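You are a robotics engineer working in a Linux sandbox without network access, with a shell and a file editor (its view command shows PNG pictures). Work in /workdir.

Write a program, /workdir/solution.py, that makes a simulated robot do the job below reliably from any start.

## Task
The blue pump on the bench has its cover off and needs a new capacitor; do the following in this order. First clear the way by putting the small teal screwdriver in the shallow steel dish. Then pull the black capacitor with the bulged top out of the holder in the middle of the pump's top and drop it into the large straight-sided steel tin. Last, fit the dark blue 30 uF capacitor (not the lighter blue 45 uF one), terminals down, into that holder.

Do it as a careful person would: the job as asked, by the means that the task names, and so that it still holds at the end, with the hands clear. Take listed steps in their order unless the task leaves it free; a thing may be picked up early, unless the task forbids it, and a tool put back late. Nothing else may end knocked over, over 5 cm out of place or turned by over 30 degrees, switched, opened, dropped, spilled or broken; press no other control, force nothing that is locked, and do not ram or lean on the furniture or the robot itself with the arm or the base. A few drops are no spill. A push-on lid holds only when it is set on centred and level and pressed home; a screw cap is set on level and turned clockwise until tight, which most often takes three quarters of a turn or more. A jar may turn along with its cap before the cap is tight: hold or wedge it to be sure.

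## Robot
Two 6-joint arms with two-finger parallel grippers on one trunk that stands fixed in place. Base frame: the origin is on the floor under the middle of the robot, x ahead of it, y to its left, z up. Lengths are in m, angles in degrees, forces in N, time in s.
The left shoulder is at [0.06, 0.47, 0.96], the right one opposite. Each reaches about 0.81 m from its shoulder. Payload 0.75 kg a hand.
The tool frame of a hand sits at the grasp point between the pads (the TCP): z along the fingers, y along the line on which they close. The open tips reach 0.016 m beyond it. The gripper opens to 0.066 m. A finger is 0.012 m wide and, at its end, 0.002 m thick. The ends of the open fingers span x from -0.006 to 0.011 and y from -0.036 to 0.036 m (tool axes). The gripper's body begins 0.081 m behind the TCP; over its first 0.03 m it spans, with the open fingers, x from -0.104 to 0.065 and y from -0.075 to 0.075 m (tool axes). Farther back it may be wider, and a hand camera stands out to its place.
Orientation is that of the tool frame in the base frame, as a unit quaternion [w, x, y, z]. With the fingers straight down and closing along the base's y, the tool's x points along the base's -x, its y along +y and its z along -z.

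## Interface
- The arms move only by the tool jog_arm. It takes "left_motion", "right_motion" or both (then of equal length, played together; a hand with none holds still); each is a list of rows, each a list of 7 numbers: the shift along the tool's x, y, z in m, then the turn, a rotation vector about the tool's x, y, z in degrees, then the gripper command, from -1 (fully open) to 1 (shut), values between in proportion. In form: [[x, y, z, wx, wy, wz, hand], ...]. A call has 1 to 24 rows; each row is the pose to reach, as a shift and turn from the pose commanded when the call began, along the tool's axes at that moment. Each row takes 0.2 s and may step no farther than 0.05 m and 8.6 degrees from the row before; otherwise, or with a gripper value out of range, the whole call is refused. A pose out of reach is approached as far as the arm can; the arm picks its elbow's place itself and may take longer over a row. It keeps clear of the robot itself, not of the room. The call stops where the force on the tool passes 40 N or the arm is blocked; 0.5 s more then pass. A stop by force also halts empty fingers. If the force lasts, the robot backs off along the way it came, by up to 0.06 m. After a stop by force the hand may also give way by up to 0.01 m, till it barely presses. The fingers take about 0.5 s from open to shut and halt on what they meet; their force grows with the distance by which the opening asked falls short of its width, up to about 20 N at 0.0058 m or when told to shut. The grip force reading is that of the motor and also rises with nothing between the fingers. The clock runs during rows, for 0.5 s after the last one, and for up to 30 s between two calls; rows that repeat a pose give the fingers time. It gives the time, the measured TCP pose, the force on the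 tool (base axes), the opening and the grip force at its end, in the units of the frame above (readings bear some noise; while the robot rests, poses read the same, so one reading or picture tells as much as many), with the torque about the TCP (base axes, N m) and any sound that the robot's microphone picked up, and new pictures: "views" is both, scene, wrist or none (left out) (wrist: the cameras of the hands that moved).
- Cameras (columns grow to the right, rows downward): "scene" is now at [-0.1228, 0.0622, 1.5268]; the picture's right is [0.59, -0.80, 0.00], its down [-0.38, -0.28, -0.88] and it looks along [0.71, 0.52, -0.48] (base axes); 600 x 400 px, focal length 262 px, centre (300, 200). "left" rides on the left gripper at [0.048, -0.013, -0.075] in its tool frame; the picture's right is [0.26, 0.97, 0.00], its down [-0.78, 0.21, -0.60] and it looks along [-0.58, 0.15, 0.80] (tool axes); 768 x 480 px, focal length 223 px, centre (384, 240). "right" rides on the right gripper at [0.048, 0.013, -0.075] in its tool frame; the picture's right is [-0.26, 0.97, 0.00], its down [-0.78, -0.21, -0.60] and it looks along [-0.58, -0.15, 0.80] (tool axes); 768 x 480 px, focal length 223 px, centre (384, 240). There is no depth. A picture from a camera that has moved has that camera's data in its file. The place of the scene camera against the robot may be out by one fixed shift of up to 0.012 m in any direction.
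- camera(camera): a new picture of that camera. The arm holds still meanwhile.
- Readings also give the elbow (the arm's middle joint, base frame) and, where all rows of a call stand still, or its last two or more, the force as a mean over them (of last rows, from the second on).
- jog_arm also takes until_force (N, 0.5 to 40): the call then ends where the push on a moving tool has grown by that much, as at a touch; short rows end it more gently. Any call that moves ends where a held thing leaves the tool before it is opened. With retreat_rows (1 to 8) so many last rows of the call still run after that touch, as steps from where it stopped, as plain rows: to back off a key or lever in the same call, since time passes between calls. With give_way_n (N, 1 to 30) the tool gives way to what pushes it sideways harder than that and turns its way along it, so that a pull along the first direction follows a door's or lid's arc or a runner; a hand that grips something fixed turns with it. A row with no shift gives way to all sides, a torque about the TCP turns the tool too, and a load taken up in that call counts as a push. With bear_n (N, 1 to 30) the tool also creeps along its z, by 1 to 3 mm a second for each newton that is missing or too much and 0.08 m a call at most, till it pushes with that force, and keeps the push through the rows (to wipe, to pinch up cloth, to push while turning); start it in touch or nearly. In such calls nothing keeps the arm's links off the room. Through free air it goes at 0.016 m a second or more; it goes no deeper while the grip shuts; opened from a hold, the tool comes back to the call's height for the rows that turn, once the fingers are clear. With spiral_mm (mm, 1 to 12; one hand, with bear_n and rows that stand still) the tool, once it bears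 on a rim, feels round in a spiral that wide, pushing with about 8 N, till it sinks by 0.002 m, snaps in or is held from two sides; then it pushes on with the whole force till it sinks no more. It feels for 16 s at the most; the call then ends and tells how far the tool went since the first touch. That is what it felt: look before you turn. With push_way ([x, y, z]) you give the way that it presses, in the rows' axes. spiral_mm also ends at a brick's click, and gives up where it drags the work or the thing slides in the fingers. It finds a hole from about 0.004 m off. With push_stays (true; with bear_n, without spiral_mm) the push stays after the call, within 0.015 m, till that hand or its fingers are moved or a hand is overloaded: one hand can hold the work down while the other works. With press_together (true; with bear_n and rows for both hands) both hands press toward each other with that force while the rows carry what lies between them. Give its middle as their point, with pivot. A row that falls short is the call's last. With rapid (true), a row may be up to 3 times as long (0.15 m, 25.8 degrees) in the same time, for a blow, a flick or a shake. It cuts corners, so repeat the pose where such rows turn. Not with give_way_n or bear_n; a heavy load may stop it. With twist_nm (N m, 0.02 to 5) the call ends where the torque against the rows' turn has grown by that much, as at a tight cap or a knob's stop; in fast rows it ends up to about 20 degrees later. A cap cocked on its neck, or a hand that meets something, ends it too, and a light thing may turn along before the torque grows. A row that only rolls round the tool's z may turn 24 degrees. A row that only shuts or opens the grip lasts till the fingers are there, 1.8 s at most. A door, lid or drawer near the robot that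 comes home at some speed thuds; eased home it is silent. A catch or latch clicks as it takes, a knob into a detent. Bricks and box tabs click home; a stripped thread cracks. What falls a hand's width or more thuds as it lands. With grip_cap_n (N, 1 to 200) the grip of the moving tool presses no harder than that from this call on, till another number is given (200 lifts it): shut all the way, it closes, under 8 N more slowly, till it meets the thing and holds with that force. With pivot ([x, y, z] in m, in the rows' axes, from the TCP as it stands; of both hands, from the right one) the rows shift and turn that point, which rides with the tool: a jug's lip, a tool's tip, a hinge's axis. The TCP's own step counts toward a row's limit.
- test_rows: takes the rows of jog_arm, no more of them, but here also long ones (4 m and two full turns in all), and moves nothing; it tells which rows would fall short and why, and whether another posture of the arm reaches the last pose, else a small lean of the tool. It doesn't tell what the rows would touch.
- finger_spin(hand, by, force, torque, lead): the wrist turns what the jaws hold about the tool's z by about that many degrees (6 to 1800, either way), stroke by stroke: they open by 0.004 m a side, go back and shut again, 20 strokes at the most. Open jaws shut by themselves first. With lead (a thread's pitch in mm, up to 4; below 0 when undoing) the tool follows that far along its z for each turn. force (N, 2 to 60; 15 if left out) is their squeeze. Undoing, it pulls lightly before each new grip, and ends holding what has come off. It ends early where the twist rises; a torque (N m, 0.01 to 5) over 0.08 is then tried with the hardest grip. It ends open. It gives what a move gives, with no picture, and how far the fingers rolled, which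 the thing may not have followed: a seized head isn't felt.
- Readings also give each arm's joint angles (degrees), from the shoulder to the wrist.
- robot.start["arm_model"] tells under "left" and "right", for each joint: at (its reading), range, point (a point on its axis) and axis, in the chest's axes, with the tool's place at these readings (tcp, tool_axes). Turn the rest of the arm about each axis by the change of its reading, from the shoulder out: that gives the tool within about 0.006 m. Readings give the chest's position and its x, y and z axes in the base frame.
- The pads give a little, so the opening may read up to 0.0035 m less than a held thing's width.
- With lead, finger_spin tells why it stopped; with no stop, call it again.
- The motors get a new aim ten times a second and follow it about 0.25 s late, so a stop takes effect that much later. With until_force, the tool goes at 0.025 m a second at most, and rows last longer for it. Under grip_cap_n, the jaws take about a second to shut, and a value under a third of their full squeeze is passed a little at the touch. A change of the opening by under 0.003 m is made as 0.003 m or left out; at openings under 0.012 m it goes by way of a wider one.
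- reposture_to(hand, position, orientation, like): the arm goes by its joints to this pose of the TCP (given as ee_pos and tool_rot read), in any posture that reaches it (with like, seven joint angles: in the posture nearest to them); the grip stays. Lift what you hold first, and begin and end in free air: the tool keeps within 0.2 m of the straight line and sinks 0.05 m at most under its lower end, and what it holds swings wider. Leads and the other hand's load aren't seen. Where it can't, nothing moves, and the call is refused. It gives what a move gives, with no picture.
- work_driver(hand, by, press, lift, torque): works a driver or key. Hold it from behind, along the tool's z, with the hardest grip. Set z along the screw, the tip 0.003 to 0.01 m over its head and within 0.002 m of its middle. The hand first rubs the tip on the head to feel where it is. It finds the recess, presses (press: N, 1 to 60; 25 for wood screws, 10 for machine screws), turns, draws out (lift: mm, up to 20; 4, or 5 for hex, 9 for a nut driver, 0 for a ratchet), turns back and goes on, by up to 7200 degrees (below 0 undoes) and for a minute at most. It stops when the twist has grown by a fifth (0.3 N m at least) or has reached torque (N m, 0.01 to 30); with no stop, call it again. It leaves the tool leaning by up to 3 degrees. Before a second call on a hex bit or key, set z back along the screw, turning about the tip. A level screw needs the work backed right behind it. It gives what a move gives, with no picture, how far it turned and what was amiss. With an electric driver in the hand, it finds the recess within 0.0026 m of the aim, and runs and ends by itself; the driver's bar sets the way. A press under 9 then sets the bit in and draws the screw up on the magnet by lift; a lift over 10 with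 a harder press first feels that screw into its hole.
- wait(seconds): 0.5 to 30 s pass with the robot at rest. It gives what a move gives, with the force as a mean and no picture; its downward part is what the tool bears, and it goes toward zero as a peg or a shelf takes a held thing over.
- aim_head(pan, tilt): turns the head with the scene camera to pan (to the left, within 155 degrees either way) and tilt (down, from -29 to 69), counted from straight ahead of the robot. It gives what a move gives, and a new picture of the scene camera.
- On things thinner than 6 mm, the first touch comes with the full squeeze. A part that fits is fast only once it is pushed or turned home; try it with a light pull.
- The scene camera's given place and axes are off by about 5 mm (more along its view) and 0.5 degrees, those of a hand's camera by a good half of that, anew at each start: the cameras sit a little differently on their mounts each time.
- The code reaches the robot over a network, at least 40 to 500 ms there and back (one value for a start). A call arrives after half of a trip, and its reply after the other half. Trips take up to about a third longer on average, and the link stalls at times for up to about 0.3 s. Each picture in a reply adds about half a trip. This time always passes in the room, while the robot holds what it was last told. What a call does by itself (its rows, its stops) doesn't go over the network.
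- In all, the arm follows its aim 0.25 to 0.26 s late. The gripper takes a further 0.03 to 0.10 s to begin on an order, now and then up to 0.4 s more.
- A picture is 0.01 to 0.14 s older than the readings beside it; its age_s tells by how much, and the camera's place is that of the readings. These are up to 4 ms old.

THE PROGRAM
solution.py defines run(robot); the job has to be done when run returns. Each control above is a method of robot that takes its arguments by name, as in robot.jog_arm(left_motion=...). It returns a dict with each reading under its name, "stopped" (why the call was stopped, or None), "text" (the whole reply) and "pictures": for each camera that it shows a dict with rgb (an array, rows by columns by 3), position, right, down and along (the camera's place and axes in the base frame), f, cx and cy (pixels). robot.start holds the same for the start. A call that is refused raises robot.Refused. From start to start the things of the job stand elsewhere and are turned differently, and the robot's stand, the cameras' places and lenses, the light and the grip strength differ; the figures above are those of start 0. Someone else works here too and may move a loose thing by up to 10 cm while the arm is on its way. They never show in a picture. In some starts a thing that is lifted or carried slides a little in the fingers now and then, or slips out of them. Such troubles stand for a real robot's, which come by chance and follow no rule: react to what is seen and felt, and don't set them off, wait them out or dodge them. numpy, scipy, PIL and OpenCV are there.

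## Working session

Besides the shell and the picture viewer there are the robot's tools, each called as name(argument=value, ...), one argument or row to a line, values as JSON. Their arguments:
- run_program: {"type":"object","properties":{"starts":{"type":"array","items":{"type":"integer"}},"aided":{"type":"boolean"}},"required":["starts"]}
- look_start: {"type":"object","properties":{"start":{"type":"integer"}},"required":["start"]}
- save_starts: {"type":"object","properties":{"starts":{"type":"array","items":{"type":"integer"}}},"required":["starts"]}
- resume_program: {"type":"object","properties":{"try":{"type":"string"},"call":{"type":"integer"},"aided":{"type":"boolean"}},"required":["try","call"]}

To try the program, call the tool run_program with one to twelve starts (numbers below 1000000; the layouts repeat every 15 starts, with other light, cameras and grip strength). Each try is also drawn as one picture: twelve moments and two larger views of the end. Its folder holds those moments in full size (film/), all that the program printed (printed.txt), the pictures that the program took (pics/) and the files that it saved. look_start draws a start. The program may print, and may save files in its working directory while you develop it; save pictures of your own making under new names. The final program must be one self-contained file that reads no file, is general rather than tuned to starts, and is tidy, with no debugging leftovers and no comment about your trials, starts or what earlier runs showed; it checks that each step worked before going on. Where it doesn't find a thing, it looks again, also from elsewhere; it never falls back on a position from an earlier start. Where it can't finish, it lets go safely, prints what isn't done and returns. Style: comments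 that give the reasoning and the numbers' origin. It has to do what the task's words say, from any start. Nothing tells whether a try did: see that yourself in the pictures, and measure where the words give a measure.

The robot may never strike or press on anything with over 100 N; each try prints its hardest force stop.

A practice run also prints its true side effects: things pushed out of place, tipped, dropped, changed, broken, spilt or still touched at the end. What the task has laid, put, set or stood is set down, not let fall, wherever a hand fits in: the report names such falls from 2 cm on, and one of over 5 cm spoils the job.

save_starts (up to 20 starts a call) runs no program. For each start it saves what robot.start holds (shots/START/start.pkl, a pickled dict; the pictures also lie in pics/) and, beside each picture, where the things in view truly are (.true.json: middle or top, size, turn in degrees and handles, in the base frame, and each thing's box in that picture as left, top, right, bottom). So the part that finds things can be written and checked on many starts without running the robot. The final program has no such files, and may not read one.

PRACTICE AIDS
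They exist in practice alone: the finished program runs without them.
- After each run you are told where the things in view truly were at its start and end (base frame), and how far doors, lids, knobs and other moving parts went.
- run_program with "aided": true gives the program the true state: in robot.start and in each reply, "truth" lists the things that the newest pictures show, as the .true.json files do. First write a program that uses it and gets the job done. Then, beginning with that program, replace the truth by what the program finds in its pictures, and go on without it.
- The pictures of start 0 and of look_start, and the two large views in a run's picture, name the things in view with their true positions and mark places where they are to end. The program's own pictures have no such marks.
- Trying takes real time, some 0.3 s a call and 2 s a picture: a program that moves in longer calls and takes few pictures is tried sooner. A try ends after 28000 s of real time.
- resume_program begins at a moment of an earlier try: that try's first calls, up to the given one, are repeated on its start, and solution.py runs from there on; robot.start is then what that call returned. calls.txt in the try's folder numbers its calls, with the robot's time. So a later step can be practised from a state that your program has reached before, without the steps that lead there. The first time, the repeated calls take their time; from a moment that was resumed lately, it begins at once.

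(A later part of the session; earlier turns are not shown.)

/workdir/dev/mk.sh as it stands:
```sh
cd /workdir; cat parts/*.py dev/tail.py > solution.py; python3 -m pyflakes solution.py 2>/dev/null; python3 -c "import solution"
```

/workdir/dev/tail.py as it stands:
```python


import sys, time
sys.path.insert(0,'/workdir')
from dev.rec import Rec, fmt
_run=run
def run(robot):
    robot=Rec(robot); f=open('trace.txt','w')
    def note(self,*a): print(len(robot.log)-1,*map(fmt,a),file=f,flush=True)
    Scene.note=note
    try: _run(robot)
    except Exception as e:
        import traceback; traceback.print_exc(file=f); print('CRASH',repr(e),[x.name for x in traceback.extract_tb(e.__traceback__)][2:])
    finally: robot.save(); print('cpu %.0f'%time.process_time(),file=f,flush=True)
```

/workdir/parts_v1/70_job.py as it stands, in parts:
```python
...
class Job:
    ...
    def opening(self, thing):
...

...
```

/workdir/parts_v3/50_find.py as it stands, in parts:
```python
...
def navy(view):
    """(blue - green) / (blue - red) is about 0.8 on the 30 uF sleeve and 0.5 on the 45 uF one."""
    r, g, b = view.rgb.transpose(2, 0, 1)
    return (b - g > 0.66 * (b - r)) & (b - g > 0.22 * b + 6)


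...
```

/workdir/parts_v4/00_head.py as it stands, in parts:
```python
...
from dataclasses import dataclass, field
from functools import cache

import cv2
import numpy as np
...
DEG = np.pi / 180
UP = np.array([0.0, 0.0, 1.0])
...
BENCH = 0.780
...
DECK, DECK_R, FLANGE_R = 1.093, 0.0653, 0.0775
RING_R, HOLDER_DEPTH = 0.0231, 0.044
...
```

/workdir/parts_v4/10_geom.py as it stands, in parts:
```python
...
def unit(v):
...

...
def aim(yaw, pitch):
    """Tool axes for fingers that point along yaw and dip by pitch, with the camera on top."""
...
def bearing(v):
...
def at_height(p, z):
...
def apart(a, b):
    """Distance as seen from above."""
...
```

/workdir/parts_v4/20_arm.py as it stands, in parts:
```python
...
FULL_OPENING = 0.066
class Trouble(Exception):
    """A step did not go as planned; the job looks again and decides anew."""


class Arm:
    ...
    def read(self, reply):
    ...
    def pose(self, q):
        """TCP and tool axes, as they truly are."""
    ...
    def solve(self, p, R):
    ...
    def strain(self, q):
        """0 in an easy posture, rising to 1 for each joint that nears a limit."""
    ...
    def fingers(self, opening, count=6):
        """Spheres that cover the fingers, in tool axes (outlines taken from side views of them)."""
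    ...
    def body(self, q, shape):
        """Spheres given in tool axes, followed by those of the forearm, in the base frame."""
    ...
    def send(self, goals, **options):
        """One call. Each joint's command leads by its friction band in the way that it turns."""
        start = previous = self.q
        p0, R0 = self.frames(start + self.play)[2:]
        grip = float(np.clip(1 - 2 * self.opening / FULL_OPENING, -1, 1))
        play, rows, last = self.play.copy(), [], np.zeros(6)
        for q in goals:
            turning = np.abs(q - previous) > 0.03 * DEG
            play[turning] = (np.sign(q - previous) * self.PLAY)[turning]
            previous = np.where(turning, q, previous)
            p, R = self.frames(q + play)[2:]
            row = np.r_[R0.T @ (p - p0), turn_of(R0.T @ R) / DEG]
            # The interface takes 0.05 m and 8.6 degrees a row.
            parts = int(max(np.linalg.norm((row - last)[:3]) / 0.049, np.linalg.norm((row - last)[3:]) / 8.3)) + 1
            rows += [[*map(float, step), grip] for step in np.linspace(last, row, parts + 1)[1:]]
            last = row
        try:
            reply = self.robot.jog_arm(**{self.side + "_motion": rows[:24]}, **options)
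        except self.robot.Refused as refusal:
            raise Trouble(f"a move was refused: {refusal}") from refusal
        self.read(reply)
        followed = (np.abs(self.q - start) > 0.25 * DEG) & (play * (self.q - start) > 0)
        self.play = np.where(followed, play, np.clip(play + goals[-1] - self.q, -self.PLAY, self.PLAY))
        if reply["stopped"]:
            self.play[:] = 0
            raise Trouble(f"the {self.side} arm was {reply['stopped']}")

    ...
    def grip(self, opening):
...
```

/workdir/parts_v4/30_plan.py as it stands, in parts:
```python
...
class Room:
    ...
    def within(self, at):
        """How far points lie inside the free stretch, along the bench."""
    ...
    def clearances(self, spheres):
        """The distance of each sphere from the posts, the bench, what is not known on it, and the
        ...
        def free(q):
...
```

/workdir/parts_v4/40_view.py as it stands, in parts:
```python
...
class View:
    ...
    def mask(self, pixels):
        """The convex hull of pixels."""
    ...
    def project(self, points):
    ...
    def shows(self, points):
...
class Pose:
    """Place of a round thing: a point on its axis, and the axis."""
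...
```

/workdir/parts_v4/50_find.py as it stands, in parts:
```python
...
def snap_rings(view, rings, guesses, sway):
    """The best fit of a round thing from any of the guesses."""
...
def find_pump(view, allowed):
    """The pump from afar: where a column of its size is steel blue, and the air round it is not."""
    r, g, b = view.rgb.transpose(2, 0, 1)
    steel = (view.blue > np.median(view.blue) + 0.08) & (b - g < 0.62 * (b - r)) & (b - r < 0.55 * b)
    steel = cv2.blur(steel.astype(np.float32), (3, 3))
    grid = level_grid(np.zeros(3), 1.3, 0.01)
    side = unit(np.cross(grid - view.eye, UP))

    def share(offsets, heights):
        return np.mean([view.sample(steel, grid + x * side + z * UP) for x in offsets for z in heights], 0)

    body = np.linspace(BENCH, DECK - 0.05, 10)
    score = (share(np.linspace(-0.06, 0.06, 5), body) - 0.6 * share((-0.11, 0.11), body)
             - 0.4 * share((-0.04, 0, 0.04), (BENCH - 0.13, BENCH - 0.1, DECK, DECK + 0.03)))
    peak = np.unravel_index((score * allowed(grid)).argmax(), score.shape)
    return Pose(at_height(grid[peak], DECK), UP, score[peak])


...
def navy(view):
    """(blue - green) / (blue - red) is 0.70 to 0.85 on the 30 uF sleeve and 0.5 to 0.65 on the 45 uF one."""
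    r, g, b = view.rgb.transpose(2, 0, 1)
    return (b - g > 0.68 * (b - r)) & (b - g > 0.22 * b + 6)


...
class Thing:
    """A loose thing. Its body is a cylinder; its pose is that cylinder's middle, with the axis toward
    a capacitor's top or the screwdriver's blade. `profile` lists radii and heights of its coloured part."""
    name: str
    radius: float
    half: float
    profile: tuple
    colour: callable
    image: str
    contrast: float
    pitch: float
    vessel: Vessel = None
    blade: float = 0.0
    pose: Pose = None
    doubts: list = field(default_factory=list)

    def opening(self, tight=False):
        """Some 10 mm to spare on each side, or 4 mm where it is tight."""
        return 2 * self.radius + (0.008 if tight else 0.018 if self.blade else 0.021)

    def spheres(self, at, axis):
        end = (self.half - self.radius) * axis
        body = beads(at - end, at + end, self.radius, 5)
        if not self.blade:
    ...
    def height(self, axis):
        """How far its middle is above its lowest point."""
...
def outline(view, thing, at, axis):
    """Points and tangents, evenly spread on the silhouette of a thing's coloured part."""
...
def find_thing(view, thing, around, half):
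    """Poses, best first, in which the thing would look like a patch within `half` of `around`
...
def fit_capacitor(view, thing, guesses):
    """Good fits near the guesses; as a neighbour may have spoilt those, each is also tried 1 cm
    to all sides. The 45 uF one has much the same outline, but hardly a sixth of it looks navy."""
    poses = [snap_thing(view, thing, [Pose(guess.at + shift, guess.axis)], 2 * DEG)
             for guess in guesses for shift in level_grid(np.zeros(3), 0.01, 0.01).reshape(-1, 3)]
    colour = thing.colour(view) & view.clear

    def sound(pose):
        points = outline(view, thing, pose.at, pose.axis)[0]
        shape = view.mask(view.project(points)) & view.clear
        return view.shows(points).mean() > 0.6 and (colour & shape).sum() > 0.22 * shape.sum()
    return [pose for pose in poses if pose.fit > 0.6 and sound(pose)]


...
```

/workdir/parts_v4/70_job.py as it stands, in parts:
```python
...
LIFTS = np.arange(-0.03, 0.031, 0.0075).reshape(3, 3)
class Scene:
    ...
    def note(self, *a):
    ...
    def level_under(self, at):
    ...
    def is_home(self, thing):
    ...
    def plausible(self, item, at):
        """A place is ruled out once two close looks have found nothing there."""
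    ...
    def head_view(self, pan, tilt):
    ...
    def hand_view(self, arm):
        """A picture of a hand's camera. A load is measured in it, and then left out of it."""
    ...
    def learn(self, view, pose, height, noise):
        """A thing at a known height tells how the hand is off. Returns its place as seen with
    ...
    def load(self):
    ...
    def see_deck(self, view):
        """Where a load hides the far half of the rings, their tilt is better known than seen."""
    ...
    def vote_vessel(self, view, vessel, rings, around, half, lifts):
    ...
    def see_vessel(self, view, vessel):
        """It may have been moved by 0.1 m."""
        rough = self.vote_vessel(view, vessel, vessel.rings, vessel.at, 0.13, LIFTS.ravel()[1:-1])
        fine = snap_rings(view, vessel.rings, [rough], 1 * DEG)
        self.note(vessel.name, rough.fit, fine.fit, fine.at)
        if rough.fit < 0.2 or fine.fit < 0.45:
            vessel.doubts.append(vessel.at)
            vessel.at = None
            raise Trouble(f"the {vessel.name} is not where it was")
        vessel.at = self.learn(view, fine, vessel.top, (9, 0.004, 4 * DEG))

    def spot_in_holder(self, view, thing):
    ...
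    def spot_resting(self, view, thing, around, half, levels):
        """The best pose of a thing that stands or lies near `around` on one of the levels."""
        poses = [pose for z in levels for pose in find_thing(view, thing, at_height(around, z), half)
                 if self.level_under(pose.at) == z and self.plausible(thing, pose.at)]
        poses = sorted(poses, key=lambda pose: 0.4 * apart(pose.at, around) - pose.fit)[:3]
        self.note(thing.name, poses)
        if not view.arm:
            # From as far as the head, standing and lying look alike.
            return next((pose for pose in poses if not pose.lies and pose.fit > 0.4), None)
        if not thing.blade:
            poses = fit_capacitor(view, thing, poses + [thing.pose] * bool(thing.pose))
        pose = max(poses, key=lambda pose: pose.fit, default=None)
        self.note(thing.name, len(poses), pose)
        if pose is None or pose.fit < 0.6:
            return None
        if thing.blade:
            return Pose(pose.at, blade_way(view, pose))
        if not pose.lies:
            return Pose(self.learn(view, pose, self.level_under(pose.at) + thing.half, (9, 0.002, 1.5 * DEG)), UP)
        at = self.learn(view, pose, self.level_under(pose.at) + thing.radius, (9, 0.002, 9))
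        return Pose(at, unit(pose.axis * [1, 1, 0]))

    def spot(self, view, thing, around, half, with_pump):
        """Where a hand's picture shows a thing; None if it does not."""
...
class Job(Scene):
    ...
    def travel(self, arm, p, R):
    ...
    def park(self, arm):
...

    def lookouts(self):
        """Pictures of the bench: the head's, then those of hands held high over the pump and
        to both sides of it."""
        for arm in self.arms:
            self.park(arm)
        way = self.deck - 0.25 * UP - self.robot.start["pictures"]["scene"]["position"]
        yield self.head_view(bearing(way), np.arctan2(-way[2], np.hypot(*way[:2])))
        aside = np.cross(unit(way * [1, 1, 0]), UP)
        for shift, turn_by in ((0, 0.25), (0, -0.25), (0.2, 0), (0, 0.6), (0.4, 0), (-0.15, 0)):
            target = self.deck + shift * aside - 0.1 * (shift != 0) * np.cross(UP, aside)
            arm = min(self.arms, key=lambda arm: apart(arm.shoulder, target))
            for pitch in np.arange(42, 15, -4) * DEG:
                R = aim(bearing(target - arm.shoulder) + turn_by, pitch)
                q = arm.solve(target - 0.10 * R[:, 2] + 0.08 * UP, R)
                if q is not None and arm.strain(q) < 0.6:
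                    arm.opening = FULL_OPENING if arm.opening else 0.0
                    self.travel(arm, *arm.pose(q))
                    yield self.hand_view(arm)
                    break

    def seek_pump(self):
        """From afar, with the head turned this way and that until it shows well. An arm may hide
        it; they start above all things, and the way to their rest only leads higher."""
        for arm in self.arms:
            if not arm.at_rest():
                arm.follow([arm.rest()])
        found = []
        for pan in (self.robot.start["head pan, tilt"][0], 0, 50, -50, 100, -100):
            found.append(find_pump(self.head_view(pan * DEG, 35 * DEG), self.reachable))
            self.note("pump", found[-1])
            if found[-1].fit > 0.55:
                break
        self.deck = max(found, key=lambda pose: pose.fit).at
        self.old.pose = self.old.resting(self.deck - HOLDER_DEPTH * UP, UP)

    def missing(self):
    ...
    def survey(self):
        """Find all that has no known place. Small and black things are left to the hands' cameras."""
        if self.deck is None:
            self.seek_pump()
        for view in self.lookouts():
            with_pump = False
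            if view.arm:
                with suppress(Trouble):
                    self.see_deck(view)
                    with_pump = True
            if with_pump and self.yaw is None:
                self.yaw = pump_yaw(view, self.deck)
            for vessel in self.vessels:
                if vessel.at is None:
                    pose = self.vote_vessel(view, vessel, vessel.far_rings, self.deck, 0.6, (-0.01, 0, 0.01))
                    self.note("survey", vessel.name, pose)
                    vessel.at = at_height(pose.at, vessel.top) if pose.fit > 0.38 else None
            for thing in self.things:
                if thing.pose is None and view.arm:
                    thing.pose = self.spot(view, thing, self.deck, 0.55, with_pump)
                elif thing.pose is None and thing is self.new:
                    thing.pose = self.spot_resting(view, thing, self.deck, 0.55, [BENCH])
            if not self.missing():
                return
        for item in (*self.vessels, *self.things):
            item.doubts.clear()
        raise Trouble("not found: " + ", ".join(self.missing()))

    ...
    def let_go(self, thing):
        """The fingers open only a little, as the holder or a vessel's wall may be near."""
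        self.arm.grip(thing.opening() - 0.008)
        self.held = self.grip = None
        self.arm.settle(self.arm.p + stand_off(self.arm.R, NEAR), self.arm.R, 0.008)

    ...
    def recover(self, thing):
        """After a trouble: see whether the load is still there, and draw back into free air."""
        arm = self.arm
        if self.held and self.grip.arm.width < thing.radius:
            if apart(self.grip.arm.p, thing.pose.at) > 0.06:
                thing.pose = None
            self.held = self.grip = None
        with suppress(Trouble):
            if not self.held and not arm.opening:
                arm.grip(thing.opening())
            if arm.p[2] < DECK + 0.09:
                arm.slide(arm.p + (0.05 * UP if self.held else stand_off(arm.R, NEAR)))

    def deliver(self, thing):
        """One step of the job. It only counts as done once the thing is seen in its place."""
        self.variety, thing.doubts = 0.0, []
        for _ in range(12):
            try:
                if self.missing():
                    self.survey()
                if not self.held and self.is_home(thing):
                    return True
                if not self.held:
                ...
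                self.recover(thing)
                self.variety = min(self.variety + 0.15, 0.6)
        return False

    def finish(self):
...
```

```bash
cd /workdir && cat > /tmp/e1.py <<'EOF'
from dev.ed import sub
sub('50','b - g > 0.68 * (b - r)','b - g > 0.66 * (b - r)')
sub('50','''    to all sides. The 45 uF one has much the same outline, but hardly a sixth of it looks navy."""''',
'''    to all sides. The 45 uF one has much the same outline and is navy in its shade, but a quarter
    or more of it is a greener blue that the 30 uF one never shows."""''')
sub('50','''    colour = thing.colour(view) & view.clear

    def sound(pose):
        points = outline(view, thing, pose.at, pose.axis)[0]
        shape = view.mask(view.project(points)) & view.clear
        return view.shows(points).mean() > 0.6 and (colour & shape).sum() > 0.22 * shape.sum()
''','''    r, g, b = view.rgb.transpose(2, 0, 1)
    colour, azure = thing.colour(view), g - r > 0.29 * b

    def sound(pose):
        points = outline(view, thing, pose.at, pose.axis)[0]
        shape = view.mask(view.project(points)) & view.clear > 0
        return view.shows(points).mean() > 0.6 and azure[shape].mean() < 0.12 < colour[shape].mean()
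''')
sub('50','''    pose: Pose = None
    doubts''','''    pose: Pose = None
    last: np.ndarray = None
    doubts''')
sub('50','''`profile` lists radii and heights of its coloured part."""''','''`profile` lists radii and heights of its coloured
    part. It is best gripped with the fingers dipping by `pitch`; `last` is where it left them."""''')
sub('20','''    """A step did not go as planned; the job looks again and decides anew."""
''','''    """A step did not go as planned; the job looks again and decides anew. A `grave` one, a
    collision or a whole search in vain, is only put up with twice."""

    def __init__(self, what, grave=False):
        super().__init__(what)
        self.grave = grave
''')
sub('20','''raise Trouble(f"the {self.side} arm was {reply['stopped']}")''','''raise Trouble(f"the {self.side} arm was {reply['stopped']}", grave=self.width > 0.003)''')

sub('70','''        """It may have been moved by 0.1 m."""
        rough = self.vote_vessel(view, vessel, vessel.rings, vessel.at, 0.13, LIFTS.ravel()[1:-1])
        fine = snap_rings(view, vessel.rings, [rough], 1 * DEG)
        self.note(vessel.name, rough.fit, fine.fit, fine.at)
        if rough.fit < 0.2 or fine.fit < 0.45:
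            vessel.doubts.append(vessel.at)
            vessel.at = None
            raise Trouble(f"the {vessel.name} is not where it was")
        vessel.at = self.learn(view, fine, vessel.top, (9, 0.004, 4 * DEG))
''','''        """It is first sought where it was, as the fingers may half hide it. It may have been
        moved by 0.1 m. True fits meet 0.6 or more of the rings, false ones under 0.3."""
        for half in (0.04, 0.13):
            rough = self.vote_vessel(view, vessel, vessel.rings, vessel.at, half, LIFTS.ravel()[1:-1])
            fine = snap_rings(view, vessel.rings, [Pose(vessel.at, UP), rough], 1 * DEG)
            self.note(vessel.name, rough.fit, fine.fit, fine.at)
            if fine.fit > 0.5:
                vessel.at = self.learn(view, fine, vessel.top, (9, 0.004, 4 * DEG))
                return
        vessel.doubts.append(vessel.at)
        vessel.at = None
        raise Trouble(f"the {vessel.name} is not where it was")
''')
sub('70','''        poses = [pose for z in levels for pose in find_thing(view, thing, at_height(around, z), half)
                 if self.level_under(pose.at) == z and self.plausible(thing, pose.at)]
''','''        def likely(pose):
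            # The grey spares that stand on the bench pass for the black capacitor.
            spare = thing is self.old and not pose.lies and apart(pose.at, thing.last) > 0.14
            resting = abs(pose.at[2] - thing.height(pose.axis) - self.level_under(pose.at)) < 0.03
            return resting and not spare and self.plausible(thing, pose.at) and (not view.arm or room.within(pose.at) > 0)

        room = self.room()
        poses = [pose for z in levels for pose in find_thing(view, thing, at_height(around, z), half)
                 if self.level_under(pose.at) == z and likely(pose)]
''')
sub('70','''            poses = fit_capacitor(view, thing, poses + [thing.pose] * bool(thing.pose))
''','''            poses = list(filter(likely, fit_capacitor(view, thing, poses + [thing.pose] * bool(thing.pose))))
''')
s=open('parts/70_job.py').read()
a=s.index('    def lookouts(self):'); b=s.index('    def seek_pump(self):')
s=s[:a]+'''    def look_at(self, target, distance, turn_by=0.0):
        """The picture of the nearer hand, or of the one with a load, as it points at a place from
        at least that far. The place then shows above the fingers. Nothing if no posture is free."""
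        arm = self.grip.arm if self.held else min(self.arms, key=lambda arm: apart(arm.shoulder, target))
        arm.opening, room = 0.0 if self.held else FULL_OPENING, self.room()
        for far, pitch in product(distance + np.arange(0, 0.25, 0.06), np.arange(46, 15, -4) * DEG):
            R = aim(bearing(target - arm.shoulder) + turn_by, pitch)
            p = target - far * R[:, 2] + 0.08 * UP
            q = arm.solve(p, R)
            if (q is not None and arm.strain(q) < 0.6 and (not self.held or p @ room.back > room.front + 0.03)
                    and room.clearances(arm.body(q, self.shape(arm))).min() > 0.04):
                with suppress(Trouble):
                    self.travel(arm, p, R)
                    yield self.hand_view(arm)
                return

    def lookouts(self):
        """Pictures of the bench. What has slipped is first sought where that happened. Then come
        the head's picture, those from over the pump, and those of each stretch of the bench,
        from high up and from close by."""
        lost = [thing.last for thing in self.things if thing.pose is None and thing.last is not None]
        for at in lost:
            yield from self.look_at(at_height(at, self.level_under(at)), 0.2)
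        for arm in self.arms * (not self.held):
            self.park(arm)
        way = self.deck - 0.25 * UP - self.robot.start["pictures"]["scene"]["position"]
        yield self.head_view(bearing(way), np.arctan2(-way[2], np.hypot(*way[:2])))
        for turn_by in (0.25, -0.25, 0.6):
            yield from self.look_at(self.deck, 0.1, turn_by)
        if self.yaw is None:
            return
        room = self.room()
        stretches = [at_height(along * room.side + (self.deck @ room.back - 0.05) * room.back, BENCH)
                     for along in np.linspace(room.right + 0.12, room.left - 0.12, 5)]
        for distance, target in product((0.2, 0.38), sorted(stretches, key=lambda at: apart(at, [*lost, self.deck][0]))):
            yield from self.look_at(target, distance)

'''+s[b:]
open('parts/70_job.py','w').write(s)
sub('00','from functools import cache\n','from functools import cache\nfrom itertools import product\n')
sub('70','''        self.old.pose = self.old.resting(self.deck - HOLDER_DEPTH * UP, UP)
''','''        self.old.pose, self.old.last = self.old.resting(self.deck - HOLDER_DEPTH * UP, UP), self.deck
''')
sub('70','''            if view.arm:
                with suppress(Trouble):
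                    self.see_deck(view)''','''            if view.arm and view.eye[2] > DECK + 0.05:
                with suppress(Trouble):
                    self.see_deck(view)''')
sub('70','''                    thing.pose = self.spot(view, thing, self.deck, 0.55, with_pump)
''','''                    thing.pose = self.spot(view, thing, self.deck if thing.last is None else thing.last, 0.7, with_pump)
''')
sub('70','''raise Trouble("not found: " + ", ".join(self.missing()))''','''raise Trouble("the search did not find the " + " and the ".join(self.missing()), grave=True)''')
sub('70','''        self.arm.grip(thing.opening() - 0.008)
        self.held = self.grip = None
''','''        self.arm.grip(thing.opening() - 0.008)
        self.held, self.grip, thing.last = None, None, self.load().at
''')
sub('70','''            if apart(self.grip.arm.p, thing.pose.at) > 0.06:
                thing.pose = None
            self.held = self.grip = None
''','''            self.held, self.grip, thing.last = None, None, self.load().at
            if np.linalg.norm(thing.last - thing.pose.at) > 0.09:
                thing.pose = None
''')
sub('70','''        self.variety, thing.doubts = 0.0, []
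        for _ in range(12):
            try:
''','''        self.variety, thing.doubts, troubles = 0.0, [], []
        for _ in range(16):
            try:
''')
sub('70','''                self.variety = min(self.variety + 0.15, 0.6)
        return False
''','''                troubles.append(trouble)
                self.variety = min(0.15 * len(troubles), 0.6)
            if sum(trouble.grave for trouble in troubles) > 2:
                break
        return not self.held and thing.pose is not None and self.is_home(thing)
''')
EOF
python3 /tmp/e1.py 2>&1 || PYTHONPATH=. python3 /tmp/e1.py; cat dev/sim.py | head -80; cat dev/lib.py
```

```text
"""Kinematic stand-in: perfect arms, vision replaced by the truth. Tests planning on all layouts."""
import json,time,copy,sys
from dev.lib import *
import sol_lib
def truth(k): return {t['name']:t for t in json.load(open(f'/workdir/shots/{k}/pics/000_scene.true.json'))['things']}
class Sim:
    class Refused(Exception): pass
    def __init__(s,k): s.start=pickle.load(open(f'/workdir/shots/{k}/start.pkl','rb')); s.rows=0; s.gap=1
def setq(arm,q): arm.q=np.array(q); arm.read_p,arm.read_R=arm.p,arm.R=arm.frames(q)[2:]
def setup(k,seed=None):
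    r=Sim(k); job=Job(r); T=truth(k); rng=np.random.default_rng(seed)
    def send(arm,goals,**o):
        if job.deck is not None and getattr(job,'cur',None):
            sh=arm.hand(arm.width); sh=sh[sh[:,2]<-.06]; room=job.room()
            for q in goals:
                g=room.clearances(arm.body(q,sh))[:len(sh)]
                if job.held: r.out=min(getattr(r,'out',9),(arm.pose(q)[0]-job.deck)@room.back)
                if g.min()<r.gap: r.gap=g.min(); r.part=sh[g.argmin(),:3]
        r.rows+=len(goals); setq(arm,goals[-1]); arm.width=arm.opening if arm.opening else 2*job.cur.radius-.0015
    Arm.send=send
    if 'bulged capacitor' in T: job.deck=at_height(T['bulged capacitor']['centre'],DECK); job.yaw=np.array((T['bulged capacitor']['yaw']-130)*DEG)
    else: job.deck=np.array([.389,.841,DECK]); job.yaw=np.array(45*DEG)
    job.dish.at=at_height(T['nut dish']['centre'],DISH_TOP); job.tin.at=at_height(T['scrap tin']['centre'],TIN_TOP)
    job.old.pose=job.old.resting(job.deck-HOLDER_DEPTH*UP,UP); job.new.pose=job.new.resting(at_height(T[CAP]['centre'],BENCH),UP)
    job.driver.pose=Pose(job.deck+about_z(job.yaw)@[-.0235,-.049,.0068],-level(job.yaw))
    return job,r
def play(job,r):
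    out=[]; t0=time.process_time()
    def see_thing(arm,thing,half):
        z=job.level_under(thing.pose.at); ax=thing.pose.axis
        if z==DECK and not thing.blade: thing.pose=thing.resting(job.deck-HOLDER_DEPTH*UP,UP)
        else: thing.pose=thing.resting(at_height(thing.pose.at,z),UP if ax[2]>.7 else unit(ax*[1,1,0]+1e-9))
    job.see_thing=see_thing
    for n in ('see_site','hand_view'): setattr(job,n,lambda *a:None)
    job.insert=lambda thing,yaw: job.arm.slide(job.arm.p-.059*UP)
    plan=job.plan; plans=[]
    def pl(thing,*a):
        o=plan(thing,*a)
        if not job.held: plans.append(o)
        return o
    job.plan=pl
    fetch=job.fetch
    def fe(thing):
        fetch(thing); take,put=plans[-1]
        d=lambda R:'%d/%d'%(bearing(R[:,2])/DEG,np.arcsin(-R[2,2])/DEG*(1 if R[2,0]>0 else -1))
        out.append('%s %s %s>%s %.1f+%.1f%s'%(thing.name[:3],take.grip.arm.side[0],d(take.R),d(put.R),take.cost,put.cost,' d%d'%(put.drop*1e3) if put.site.final else ' via %s'%put.site.spot[:2]))
    job.fetch=fe
    def rec(thing): raise KeyError
    job.recover=rec
    try:
        job.head_view=lambda *a:None; g=job.lookouts(); next(g); next(g)
        for t in job.things: job.cur=t; r.gap=1; job.deliver(t); out[-1]+=' g%d%s'%(r.gap*1e3,np.round(r.part*100).astype(int) if r.gap<.025 else '')
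        for a in job.arms: job.park(a)
    except (Trouble,KeyError) as e: out.append('!!! '+str(e))
    return ' | '.join(out)+' out %.2f rows %d cpu %.0f'%(getattr(r,'out',9),r.rows,time.process_time()-t0)
if __name__=='__main__':
  for k in map(int,sys.argv[1:]) if sys.argv[1:] else range(15):
    print(k,play(*setup(k)),flush=True)
import glob,sys,types
sys.path.insert(0,'/workdir')
src=''.join(open(f).read() for f in sorted(glob.glob('/workdir/parts/*.py')))
import os
open('/tmp/sl%d'%os.getpid(),'w').write(src); os.replace('/tmp/sl%d'%os.getpid(),'/tmp/sol_lib.py')
sys.path.insert(0,'/tmp')
from sol_lib import *
from dev.data import *
from dev.mont import mont
np.set_printoptions(precision=2,suppress=True,linewidth=200)
class Fake:
    def __init__(s,start): s.start=start
def hand_view(d,opening=.066,grow=.002):
    a=Arm(Fake(d['start']),d['side']); sh=a.hand_shape(opening)[14:]
    sh=a.hand_shape(opening); sh=sh[sh[:,2]>-.07]
    return View(d['pic'],np.c_[d['p']+sh[:,:3]@d['R'].T,sh[:,3]+grow])
def draw(v,pts,col=(0,255,0),img=None,s=1):
    img=cv2.resize(np.clip(v.rgb,0,255).astype(np.uint8),None,fx=s,fy=s,interpolation=cv2.INTER_CUBIC) if img is None else img
    for x,y in v.project(np.reshape(pts,(-1,3)))*s:
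        if abs(x)<1e4 and abs(y)<1e4: cv2.circle(img,(int(x),int(y)),1,col,-1)
    return img
```

```bash
cd /workdir && cat > /tmp/e2.py <<'EOF'
from dev.ed import sub
sub('70','''                with suppress(Trouble):
                    self.travel(arm, p, R)
                    yield self.hand_view(arm)
                return
''','''                self.travel(arm, p, R)
                yield self.hand_view(arm)
                return
''')
EOF
PYTHONPATH=. python3 /tmp/e2.py; python3 -m dev.sim 0 4 14; python3 -m dev.t36; sh dev/mk.sh
```

```text
0 scr l 60/49>102/59 1.7+0.3 d0 g35 | bul l 72/44>-84/44 0.7+0.8 d30 g38 | 30  l 102/35>72/35 0.8+0.2 d0 g26 out -0.13 rows 284 cpu 3
4 scr l 4/49>29/59 1.1+0.3 d0 g33 | bul l 24/35>-66/35 0.7+1.2 d30 g27 | 30  l 29/35>-59/35 1.4+0.3 d0 g19[ -8   0 -12] out -0.12 rows 366 cpu 4
14 scr r 14/33>-47/53 2.7+1.1 d0 g22[ 0 -3 -7] | bul r 36/15>-59/31 3.4+1.3 d30 g3[ -2   2 -10] | 30  r -42/40>36/40 0.9+0.3 via [0.42 0.13] | 30  l 36/24>-29/24 1.6+1.5 d0 g11[ 0 -3 -7] out -0.16 rows 451 cpu 10
runs/008_start1 32 1.0 None
runs/008_start19 26 0.87 (np.float32(0.8), array([ 0.02,  0.01, -0.02]), array([1. , 0.3, 0. ]))
runs/008_start42 32 0.77 (np.float32(0.65), array([ 0.05,  0.01, -0.05]), array([ 1. ,  0.1, -0. ]))
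runs/008_start51 30 0.98 (np.float32(0.89), array([ 0.05, -0.  , -0.05]), array([-0.,  0.,  1.]))
runs/010_start5 31 1.0 None
runs/010_start9 20 1.0 (np.float32(0.81), array([ 0.03, -0.01, -0.02]), array([-0.9,  0.5, -0. ]))
runs/010_start9 23 1.0 None
runs/010_start9 26 0.98 (np.float32(0.83), array([ 0.03, -0.01, -0.02]), array([-0.9,  0.4, -0. ]))
runs/012_start9 20 1.0 (np.float32(0.7), array([ 0.03, -0.01, -0.03]), array([-1. ,  0.3, -0. ]))
runs/012_start9 23 1.0 None
runs/012_start9 26 0.9 (np.float32(0.69), array([ 0.03, -0.01, -0.03]), array([-1. ,  0.2, -0. ]))
runs/016_start7 60 0.94 None
runs/017_start2 21 0.92 (np.float32(0.85), array([ 0.04, -0.02, -0.04]), array([0., 0., 1.]))
runs/017_start2 47 0.96 (np.float32(0.68), array([ 0.01,  0.  , -0.01]), array([1. , 0.3, 0. ]))
runs/017_start7 59 0.8 None
runs/020_start10 23 1.0 None
runs/020_start12 36 1.0 None
runs/020_start12 44 1.0 (np.float32(0.76), array([ 0.02,  0.  , -0.02]), array([ 1. ,  0.1, -0. ]))
runs/020_start3 33 1.0 None
runs/020_start5 54 0.98 None
runs/021_start0 32 0.98 (np.float32(0.97), array([ 0.01,  0.01, -0.01]), array([0.6, 0.8, 0. ]))
runs/021_start10 22 1.0 (np.float32(0.89), array([ 0.02,  0.01, -0.03]), array([1. , 0.2, 0. ]))
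runs/021_start13 20 0.9 (np.float32(0.61), array([ 0.03,  0.01, -0.04]), array([ 1. ,  0.3, -0. ]))
0.2901995741959774
```

```bash
cd /workdir && cat > /tmp/e2.py <<'EOF'
from dev.ed import sub
sub('70','''        if not pose.lies:
            return Pose(self.learn(view, pose, self.level_under(pose.at) + thing.half, (9, 0.002, 1.5 * DEG)), UP)
        at = self.learn(view, pose, self.level_under(pose.at) + thing.radius, (9, 0.002, 9))
        return Pose(at, unit(pose.axis * [1, 1, 0]))
''','''        axis = unit(pose.axis * [1, 1, 0]) if pose.lies else UP
        # A first sighting is not sure enough to correct the hand by.
        noise = (9, 0.002, 9 if pose.lies else 1.5 * DEG) if thing.pose else (9, 9, 9)
        return Pose(self.learn(view, pose, self.level_under(pose.at) + thing.height(axis), noise), axis)
''')
EOF
PYTHONPATH=. python3 /tmp/e2.py; sh dev/mk.sh
```

```text
(no output)
```

run_program(
  starts=[10,4,8,13,9,14],
)

```text
start 10: the program ran to its end; ended at 136 s after 96 calls; force stops 0; side effects: none; picture: runs/022_start10/film.png
truly, at the start (base frame, m): small screwdriver middle [0.463, 0.775, 1.1], turned -135.0 degrees; nut dish middle [0.522, 0.632, 0.801], turned -49.0 degrees; bulged capacitor middle [0.46, 0.841, 1.094], turned 175.0 degrees; scrap tin middle [0.647, 0.5, 0.825], turned -162.0 degrees; new dark blue thirty microfarad capacitor middle [0.712, 0.759, 0.822], turned -161.0 degrees; blue submersible pump middle [0.433, 0.87, 0.947], turned 135.0 degrees; blue pump cord middle [0.367, 1.003, 0.897]
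truly, at the end (base frame, m): small screwdriver middle [0.521, 0.634, 0.801], turned -120.0 degrees; nut dish middle [0.522, 0.632, 0.801], turned -49.0 degrees; bulged capacitor middle [0.648, 0.499, 0.829], turned 61.0 degrees; scrap tin middle [0.647, 0.5, 0.825], turned -162.0 degrees; new dark blue thirty microfarad capacitor middle [0.46, 0.841, 1.091], turned -128.0 degrees
truly, parts that move: blue pump impeller turns from 0 (shut) to 360 (open) degrees: 0 at the start, 0 to 0 on the way, 0 at the end; vice jaw slides from 0 (shut) to 80 (open) mm: 0 at the start, 0 to 0 on the way, 0 at the end; inner race of the new bearing turns from 0 (shut) to 360 (open) degrees: -0 at the start, -0 to -0 on the way, -0 at the end
All three steps are done.

start 4: the program ran to its end; ended at 237 s after 152 calls; force stops 0; side effects: none; picture: runs/022_start4/film.png
truly, at the start (base frame, m): small screwdriver middle [0.525, 0.221, 1.1], turned 180.0 degrees; nut dish middle [0.435, 0.08, 0.801], turned 90.0 degrees; bulged capacitor middle [0.57, 0.27, 1.094], turned 130.0 degrees; scrap tin middle [0.476, -0.132, 0.825], turned -96.0 degrees; new dark blue thirty microfarad capacitor middle [0.575, 0.133, 0.822], turned 116.0 degrees; vice jaw middle [0.47, -0.505, 0.85], slid to 0.0 (shut 0.0, open 0.08); vice screw bar middle [0.47, -0.58, 0.826], turned to -0.0 degrees (shut 0.0, open 200.0); blue submersible pump middle [0.572, 0.309, 0.947], turned 90.0 degrees; blue pump cord middle [0.619, 0.45, 0.897]
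truly, at the end (base frame, m): small screwdriver middle [0.437, 0.076, 0.801], turned -165.0 degrees; nut dish middle [0.435, 0.08, 0.801], turned 90.0 degrees; bulged capacitor middle [0.475, -0.132, 0.829], turned 63.0 degrees; scrap tin middle [0.476, -0.132, 0.825], turned -96.0 degrees; new dark blue thirty microfarad capacitor middle [0.571, 0.269, 1.091], turned 16.0 degrees; blue pump capacitor holder top [0.57, 0.27, 1.049], turned 90.0 degrees; blue pump plug middle [0.506, 0.65, 0.95], turned 90.0 degrees; vice jaw middle [0.47, -0.505, 0.85], slid to 0.0 (shut 0.0, open 0.08); blue pump cord middle [0.619, 0.45, 0.897]; blue submersible pump middle [0.572, 0.309, 0.947], turned 90.0 degrees; vice screw bar middle [0.47, -0.58, 0.826], turned to -0.0 degrees (shut 0.0, open 200.0)
truly, parts that move: vice jaw slides from 0 (shut) to 80 (open) mm: 0 at the start, 0 to 0 on the way, 0 at the end; vice screw bar turns from 0 (shut) to 200 (open) degrees: -0 at the start, -0 to -0 on the way, -0 at the end; blue pump impeller turns from 0 (shut) to 360 (open) degrees: 0 at the start, 0 to 0 on the way, 0 at the end; inner race of the new bearing turns from 0 (shut) to 360 (open) degrees: -0 at the start, -0 to -0 on the way, -0 at the end
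Trying again, as the screwdriver has moved.
Trying again, as the screwdriver is not where it was.
Trying again, as the screwdriver is not where it was.
Trying again, as the search did not find the screwdriver.
Trying again, as the screwdriver is not where it was.
All three steps are done.

start 8: the program ran to its end; ended at 163 s after 94 calls; force stops 0; side effects: none; picture: runs/022_start8/film.png
truly, at the start (base frame, m): small screwdriver middle [0.321, 0.775, 1.1], turned -135.0 degrees; nut dish middle [0.378, 0.617, 0.801], turned 61.0 degrees; bulged capacitor middle [0.318, 0.841, 1.094], turned 175.0 degrees; scrap tin middle [0.478, 0.453, 0.825], turned 165.0 degrees; new dark blue thirty microfarad capacitor middle [0.615, 0.694, 0.822], turned -110.0 degrees
truly, at the end (base frame, m): small screwdriver middle [0.375, 0.616, 0.801], turned -96.0 degrees; nut dish middle [0.378, 0.617, 0.801], turned 61.0 degrees; bulged capacitor middle [0.478, 0.456, 0.829], turned 14.0 degrees; scrap tin middle [0.478, 0.453, 0.825], turned 165.0 degrees; new dark blue thirty microfarad capacitor middle [0.318, 0.843, 1.091], turned -83.0 degrees; blue pump capacitor holder top [0.318, 0.841, 1.049], turned 135.0 degrees
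truly, parts that move: blue pump impeller turns from 0 (shut) to 360 (open) degrees: 0 at the start, 0 to 0 on the way, 0 at the end; vice jaw slides from 0 (shut) to 80 (open) mm: 0 at the start, 0 to 0 on the way, 0 at the end; inner race of the new bearing turns from 0 (shut) to 360 (open) degrees: -0 at the start, -0 to -0 on the way, -0 at the end
All three steps are done.

start 13: the program ran to its end; ended at 204 s after 175 calls; force stops 0; side effects: none; picture: runs/022_start13/film.png
truly, at the start (base frame, m): nut dish middle [0.449, 0.627, 0.801], turned -125.0 degrees; scrap tin middle [0.587, 0.503, 0.825], turned -107.0 degrees; new dark blue thirty microfarad capacitor middle [0.649, 0.692, 0.822], turned -93.0 degrees
truly, at the end (base frame, m): small screwdriver middle [0.434, 0.615, 0.801], turned -97.0 degrees; nut dish middle [0.44, 0.618, 0.801], turned -124.0 degrees; bulged capacitor middle [0.605, 0.517, 0.832], turned 31.0 degrees; scrap tin middle [0.587, 0.504, 0.825], turned -107.0 degrees; new dark blue thirty microfarad capacitor middle [0.389, 0.841, 1.091], turned -74.0 degrees; blue pump capacitor holder top [0.389, 0.841, 1.049], turned 135.0 degrees
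truly, parts that move: blue pump impeller turns from 0 (shut) to 360 (open) degrees: 0 at the start, 0 to 0 on the way, 0 at the end; vice jaw slides from 0 (shut) to 80 (open) mm: 0 at the start, 0 to 0 on the way, 0 at the end; inner race of the new bearing turns from 0 (shut) to 360 (open) degrees: -0 at the start, -0 to -0 on the way, -0 at the end
Trying again, as the left arm was stopped in row 1 (left hand): the held thing left the tool; the commanded pose is now the measured one.
Trying again, as the screwdriver is not where it was.
All three steps are done.

start 9: the program ran to its end; ended at 202 s after 123 calls; force stops 0; side effects: none; picture: runs/022_start9/film.png
truly, at the start (base frame, m): small screwdriver middle [0.475, 0.221, 1.1], turned 180.0 degrees; nut dish middle [0.369, 0.075, 0.801], turned -165.0 degrees; bulged capacitor middle [0.52, 0.27, 1.094], turned 130.0 degrees; scrap tin middle [0.399, -0.112, 0.825], turned 71.0 degrees; new dark blue thirty microfarad capacitor middle [0.568, 0.01, 0.822], turned -115.0 degrees; vice jaw middle [0.42, -0.505, 0.85], slid to 0.0 (shut 0.0, open 0.08); vice screw bar middle [0.42, -0.58, 0.826], turned to -0.0 degrees (shut 0.0, open 200.0); blue submersible pump middle [0.522, 0.309, 0.947], turned 90.0 degrees; blue pump cord middle [0.569, 0.45, 0.897]
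truly, at the end (base frame, m): small screwdriver middle [0.371, 0.07, 0.801], turned -7.0 degrees; nut dish middle [0.369, 0.075, 0.801], turned -165.0 degrees; bulged capacitor middle [0.415, -0.095, 0.832], turned 113.0 degrees; scrap tin middle [0.4, -0.111, 0.825], turned 71.0 degrees; new dark blue thirty microfarad capacitor middle [0.522, 0.27, 1.091], turned -151.0 degrees; vice jaw middle [0.42, -0.505, 0.85], slid to 0.0 (shut 0.0, open 0.08); blue pump cord middle [0.569, 0.45, 0.897]; blue submersible pump middle [0.522, 0.309, 0.947], turned 90.0 degrees; vice screw bar middle [0.42, -0.58, 0.826], turned to -0.0 degrees (shut 0.0, open 200.0)
truly, parts that move: vice jaw slides from 0 (shut) to 80 (open) mm: 0 at the start, 0 to 0 on the way, 0 at the end; vice screw bar turns from 0 (shut) to 200 (open) degrees: -0 at the start, -0 to -0 on the way, -0 at the end; blue pump impeller turns from 0 (shut) to 360 (open) degrees: 0 at the start, 0 to 0 on the way, 0 at the end
Trying again, as the left arm was stopped in row 1 (left hand): the held thing left the tool; the commanded pose is now the measured one.
Trying again, as the screwdriver is not where it was.
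All three steps are done.

start 14: the program ran to its end; ended at 458 s after 158 calls; force stops 0; side effects: none; picture: runs/022_start14/film.png
truly, at the start (base frame, m): small screwdriver middle [0.525, -0.029, 1.1], turned 180.0 degrees; nut dish middle [0.444, -0.159, 0.801], turned 179.0 degrees; bulged capacitor middle [0.57, 0.02, 1.094], turned 130.0 degrees; scrap tin middle [0.458, -0.349, 0.825], turned 105.0 degrees; new dark blue thirty microfarad capacitor middle [0.586, -0.268, 0.822], turned -76.0 degrees
truly, at the end (base frame, m): small screwdriver middle [0.537, 0.008, 1.1], turned 147.0 degrees; nut dish middle [0.444, -0.159, 0.801], turned 179.0 degrees; bulged capacitor middle [0.57, 0.019, 1.094], turned 127.0 degrees; scrap tin middle [0.458, -0.349, 0.825], turned 105.0 degrees; new dark blue thirty microfarad capacitor middle [0.586, -0.268, 0.822], turned -76.0 degrees; blue pump plug middle [0.506, 0.4, 0.95], turned 90.0 degrees; oil jug middle [0.552, 0.5, 0.838], turned 90.0 degrees
truly, parts that move: blue pump impeller turns from 0 (shut) to 360 (open) degrees: 0 at the start, 0 to 0 on the way, 0 at the end; orange breaker lever turns from -32 (shut) to 32 (open) degrees: -32 at the start, -32 to -32 on the way, -32 at the end; vice jaw slides from 0 (shut) to 80 (open) mm: 0 at the start, 0 to 0 on the way, 0 at the end; vice screw bar turns from 0 (shut) to 200 (open) degrees: -0 at the start, -0 to -0 on the way, -0 at the end
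Trying again, as the right arm was stopped in row 3 (right hand): the held thing left the tool; the commanded pose is now the measured one.
Trying again, as the right arm was stopped in row 3 (right hand): the held thing left the tool; the commanded pose is now the measured one.
Trying again, as no way is found to move the screwdriver.
Trying again, as no way is found to move the screwdriver.
Trying again, as no way is found to move the screwdriver.
Trying again, as the screwdriver is not where it was.
Trying again, as the screwdriver is not where it was.
Trying again, as no way is found to move the screwdriver.
Trying again, as the search did not find the screwdriver.
Trying again, as no way is found to move the screwdriver.
Trying again, as no way is found to move the screwdriver.
Trying again, as no way is found to move the screwdriver.
Trying again, as no way is found to move the screwdriver.
Trying again, as the screwdriver is not where it was.
Trying again, as the screwdriver is not where it was.
Trying again, as the search did not find the screwdriver.
Not done: put the screwdriver in the dish; drop the bulged capacitor into the tin; fit the 30 uF capacitor.
```

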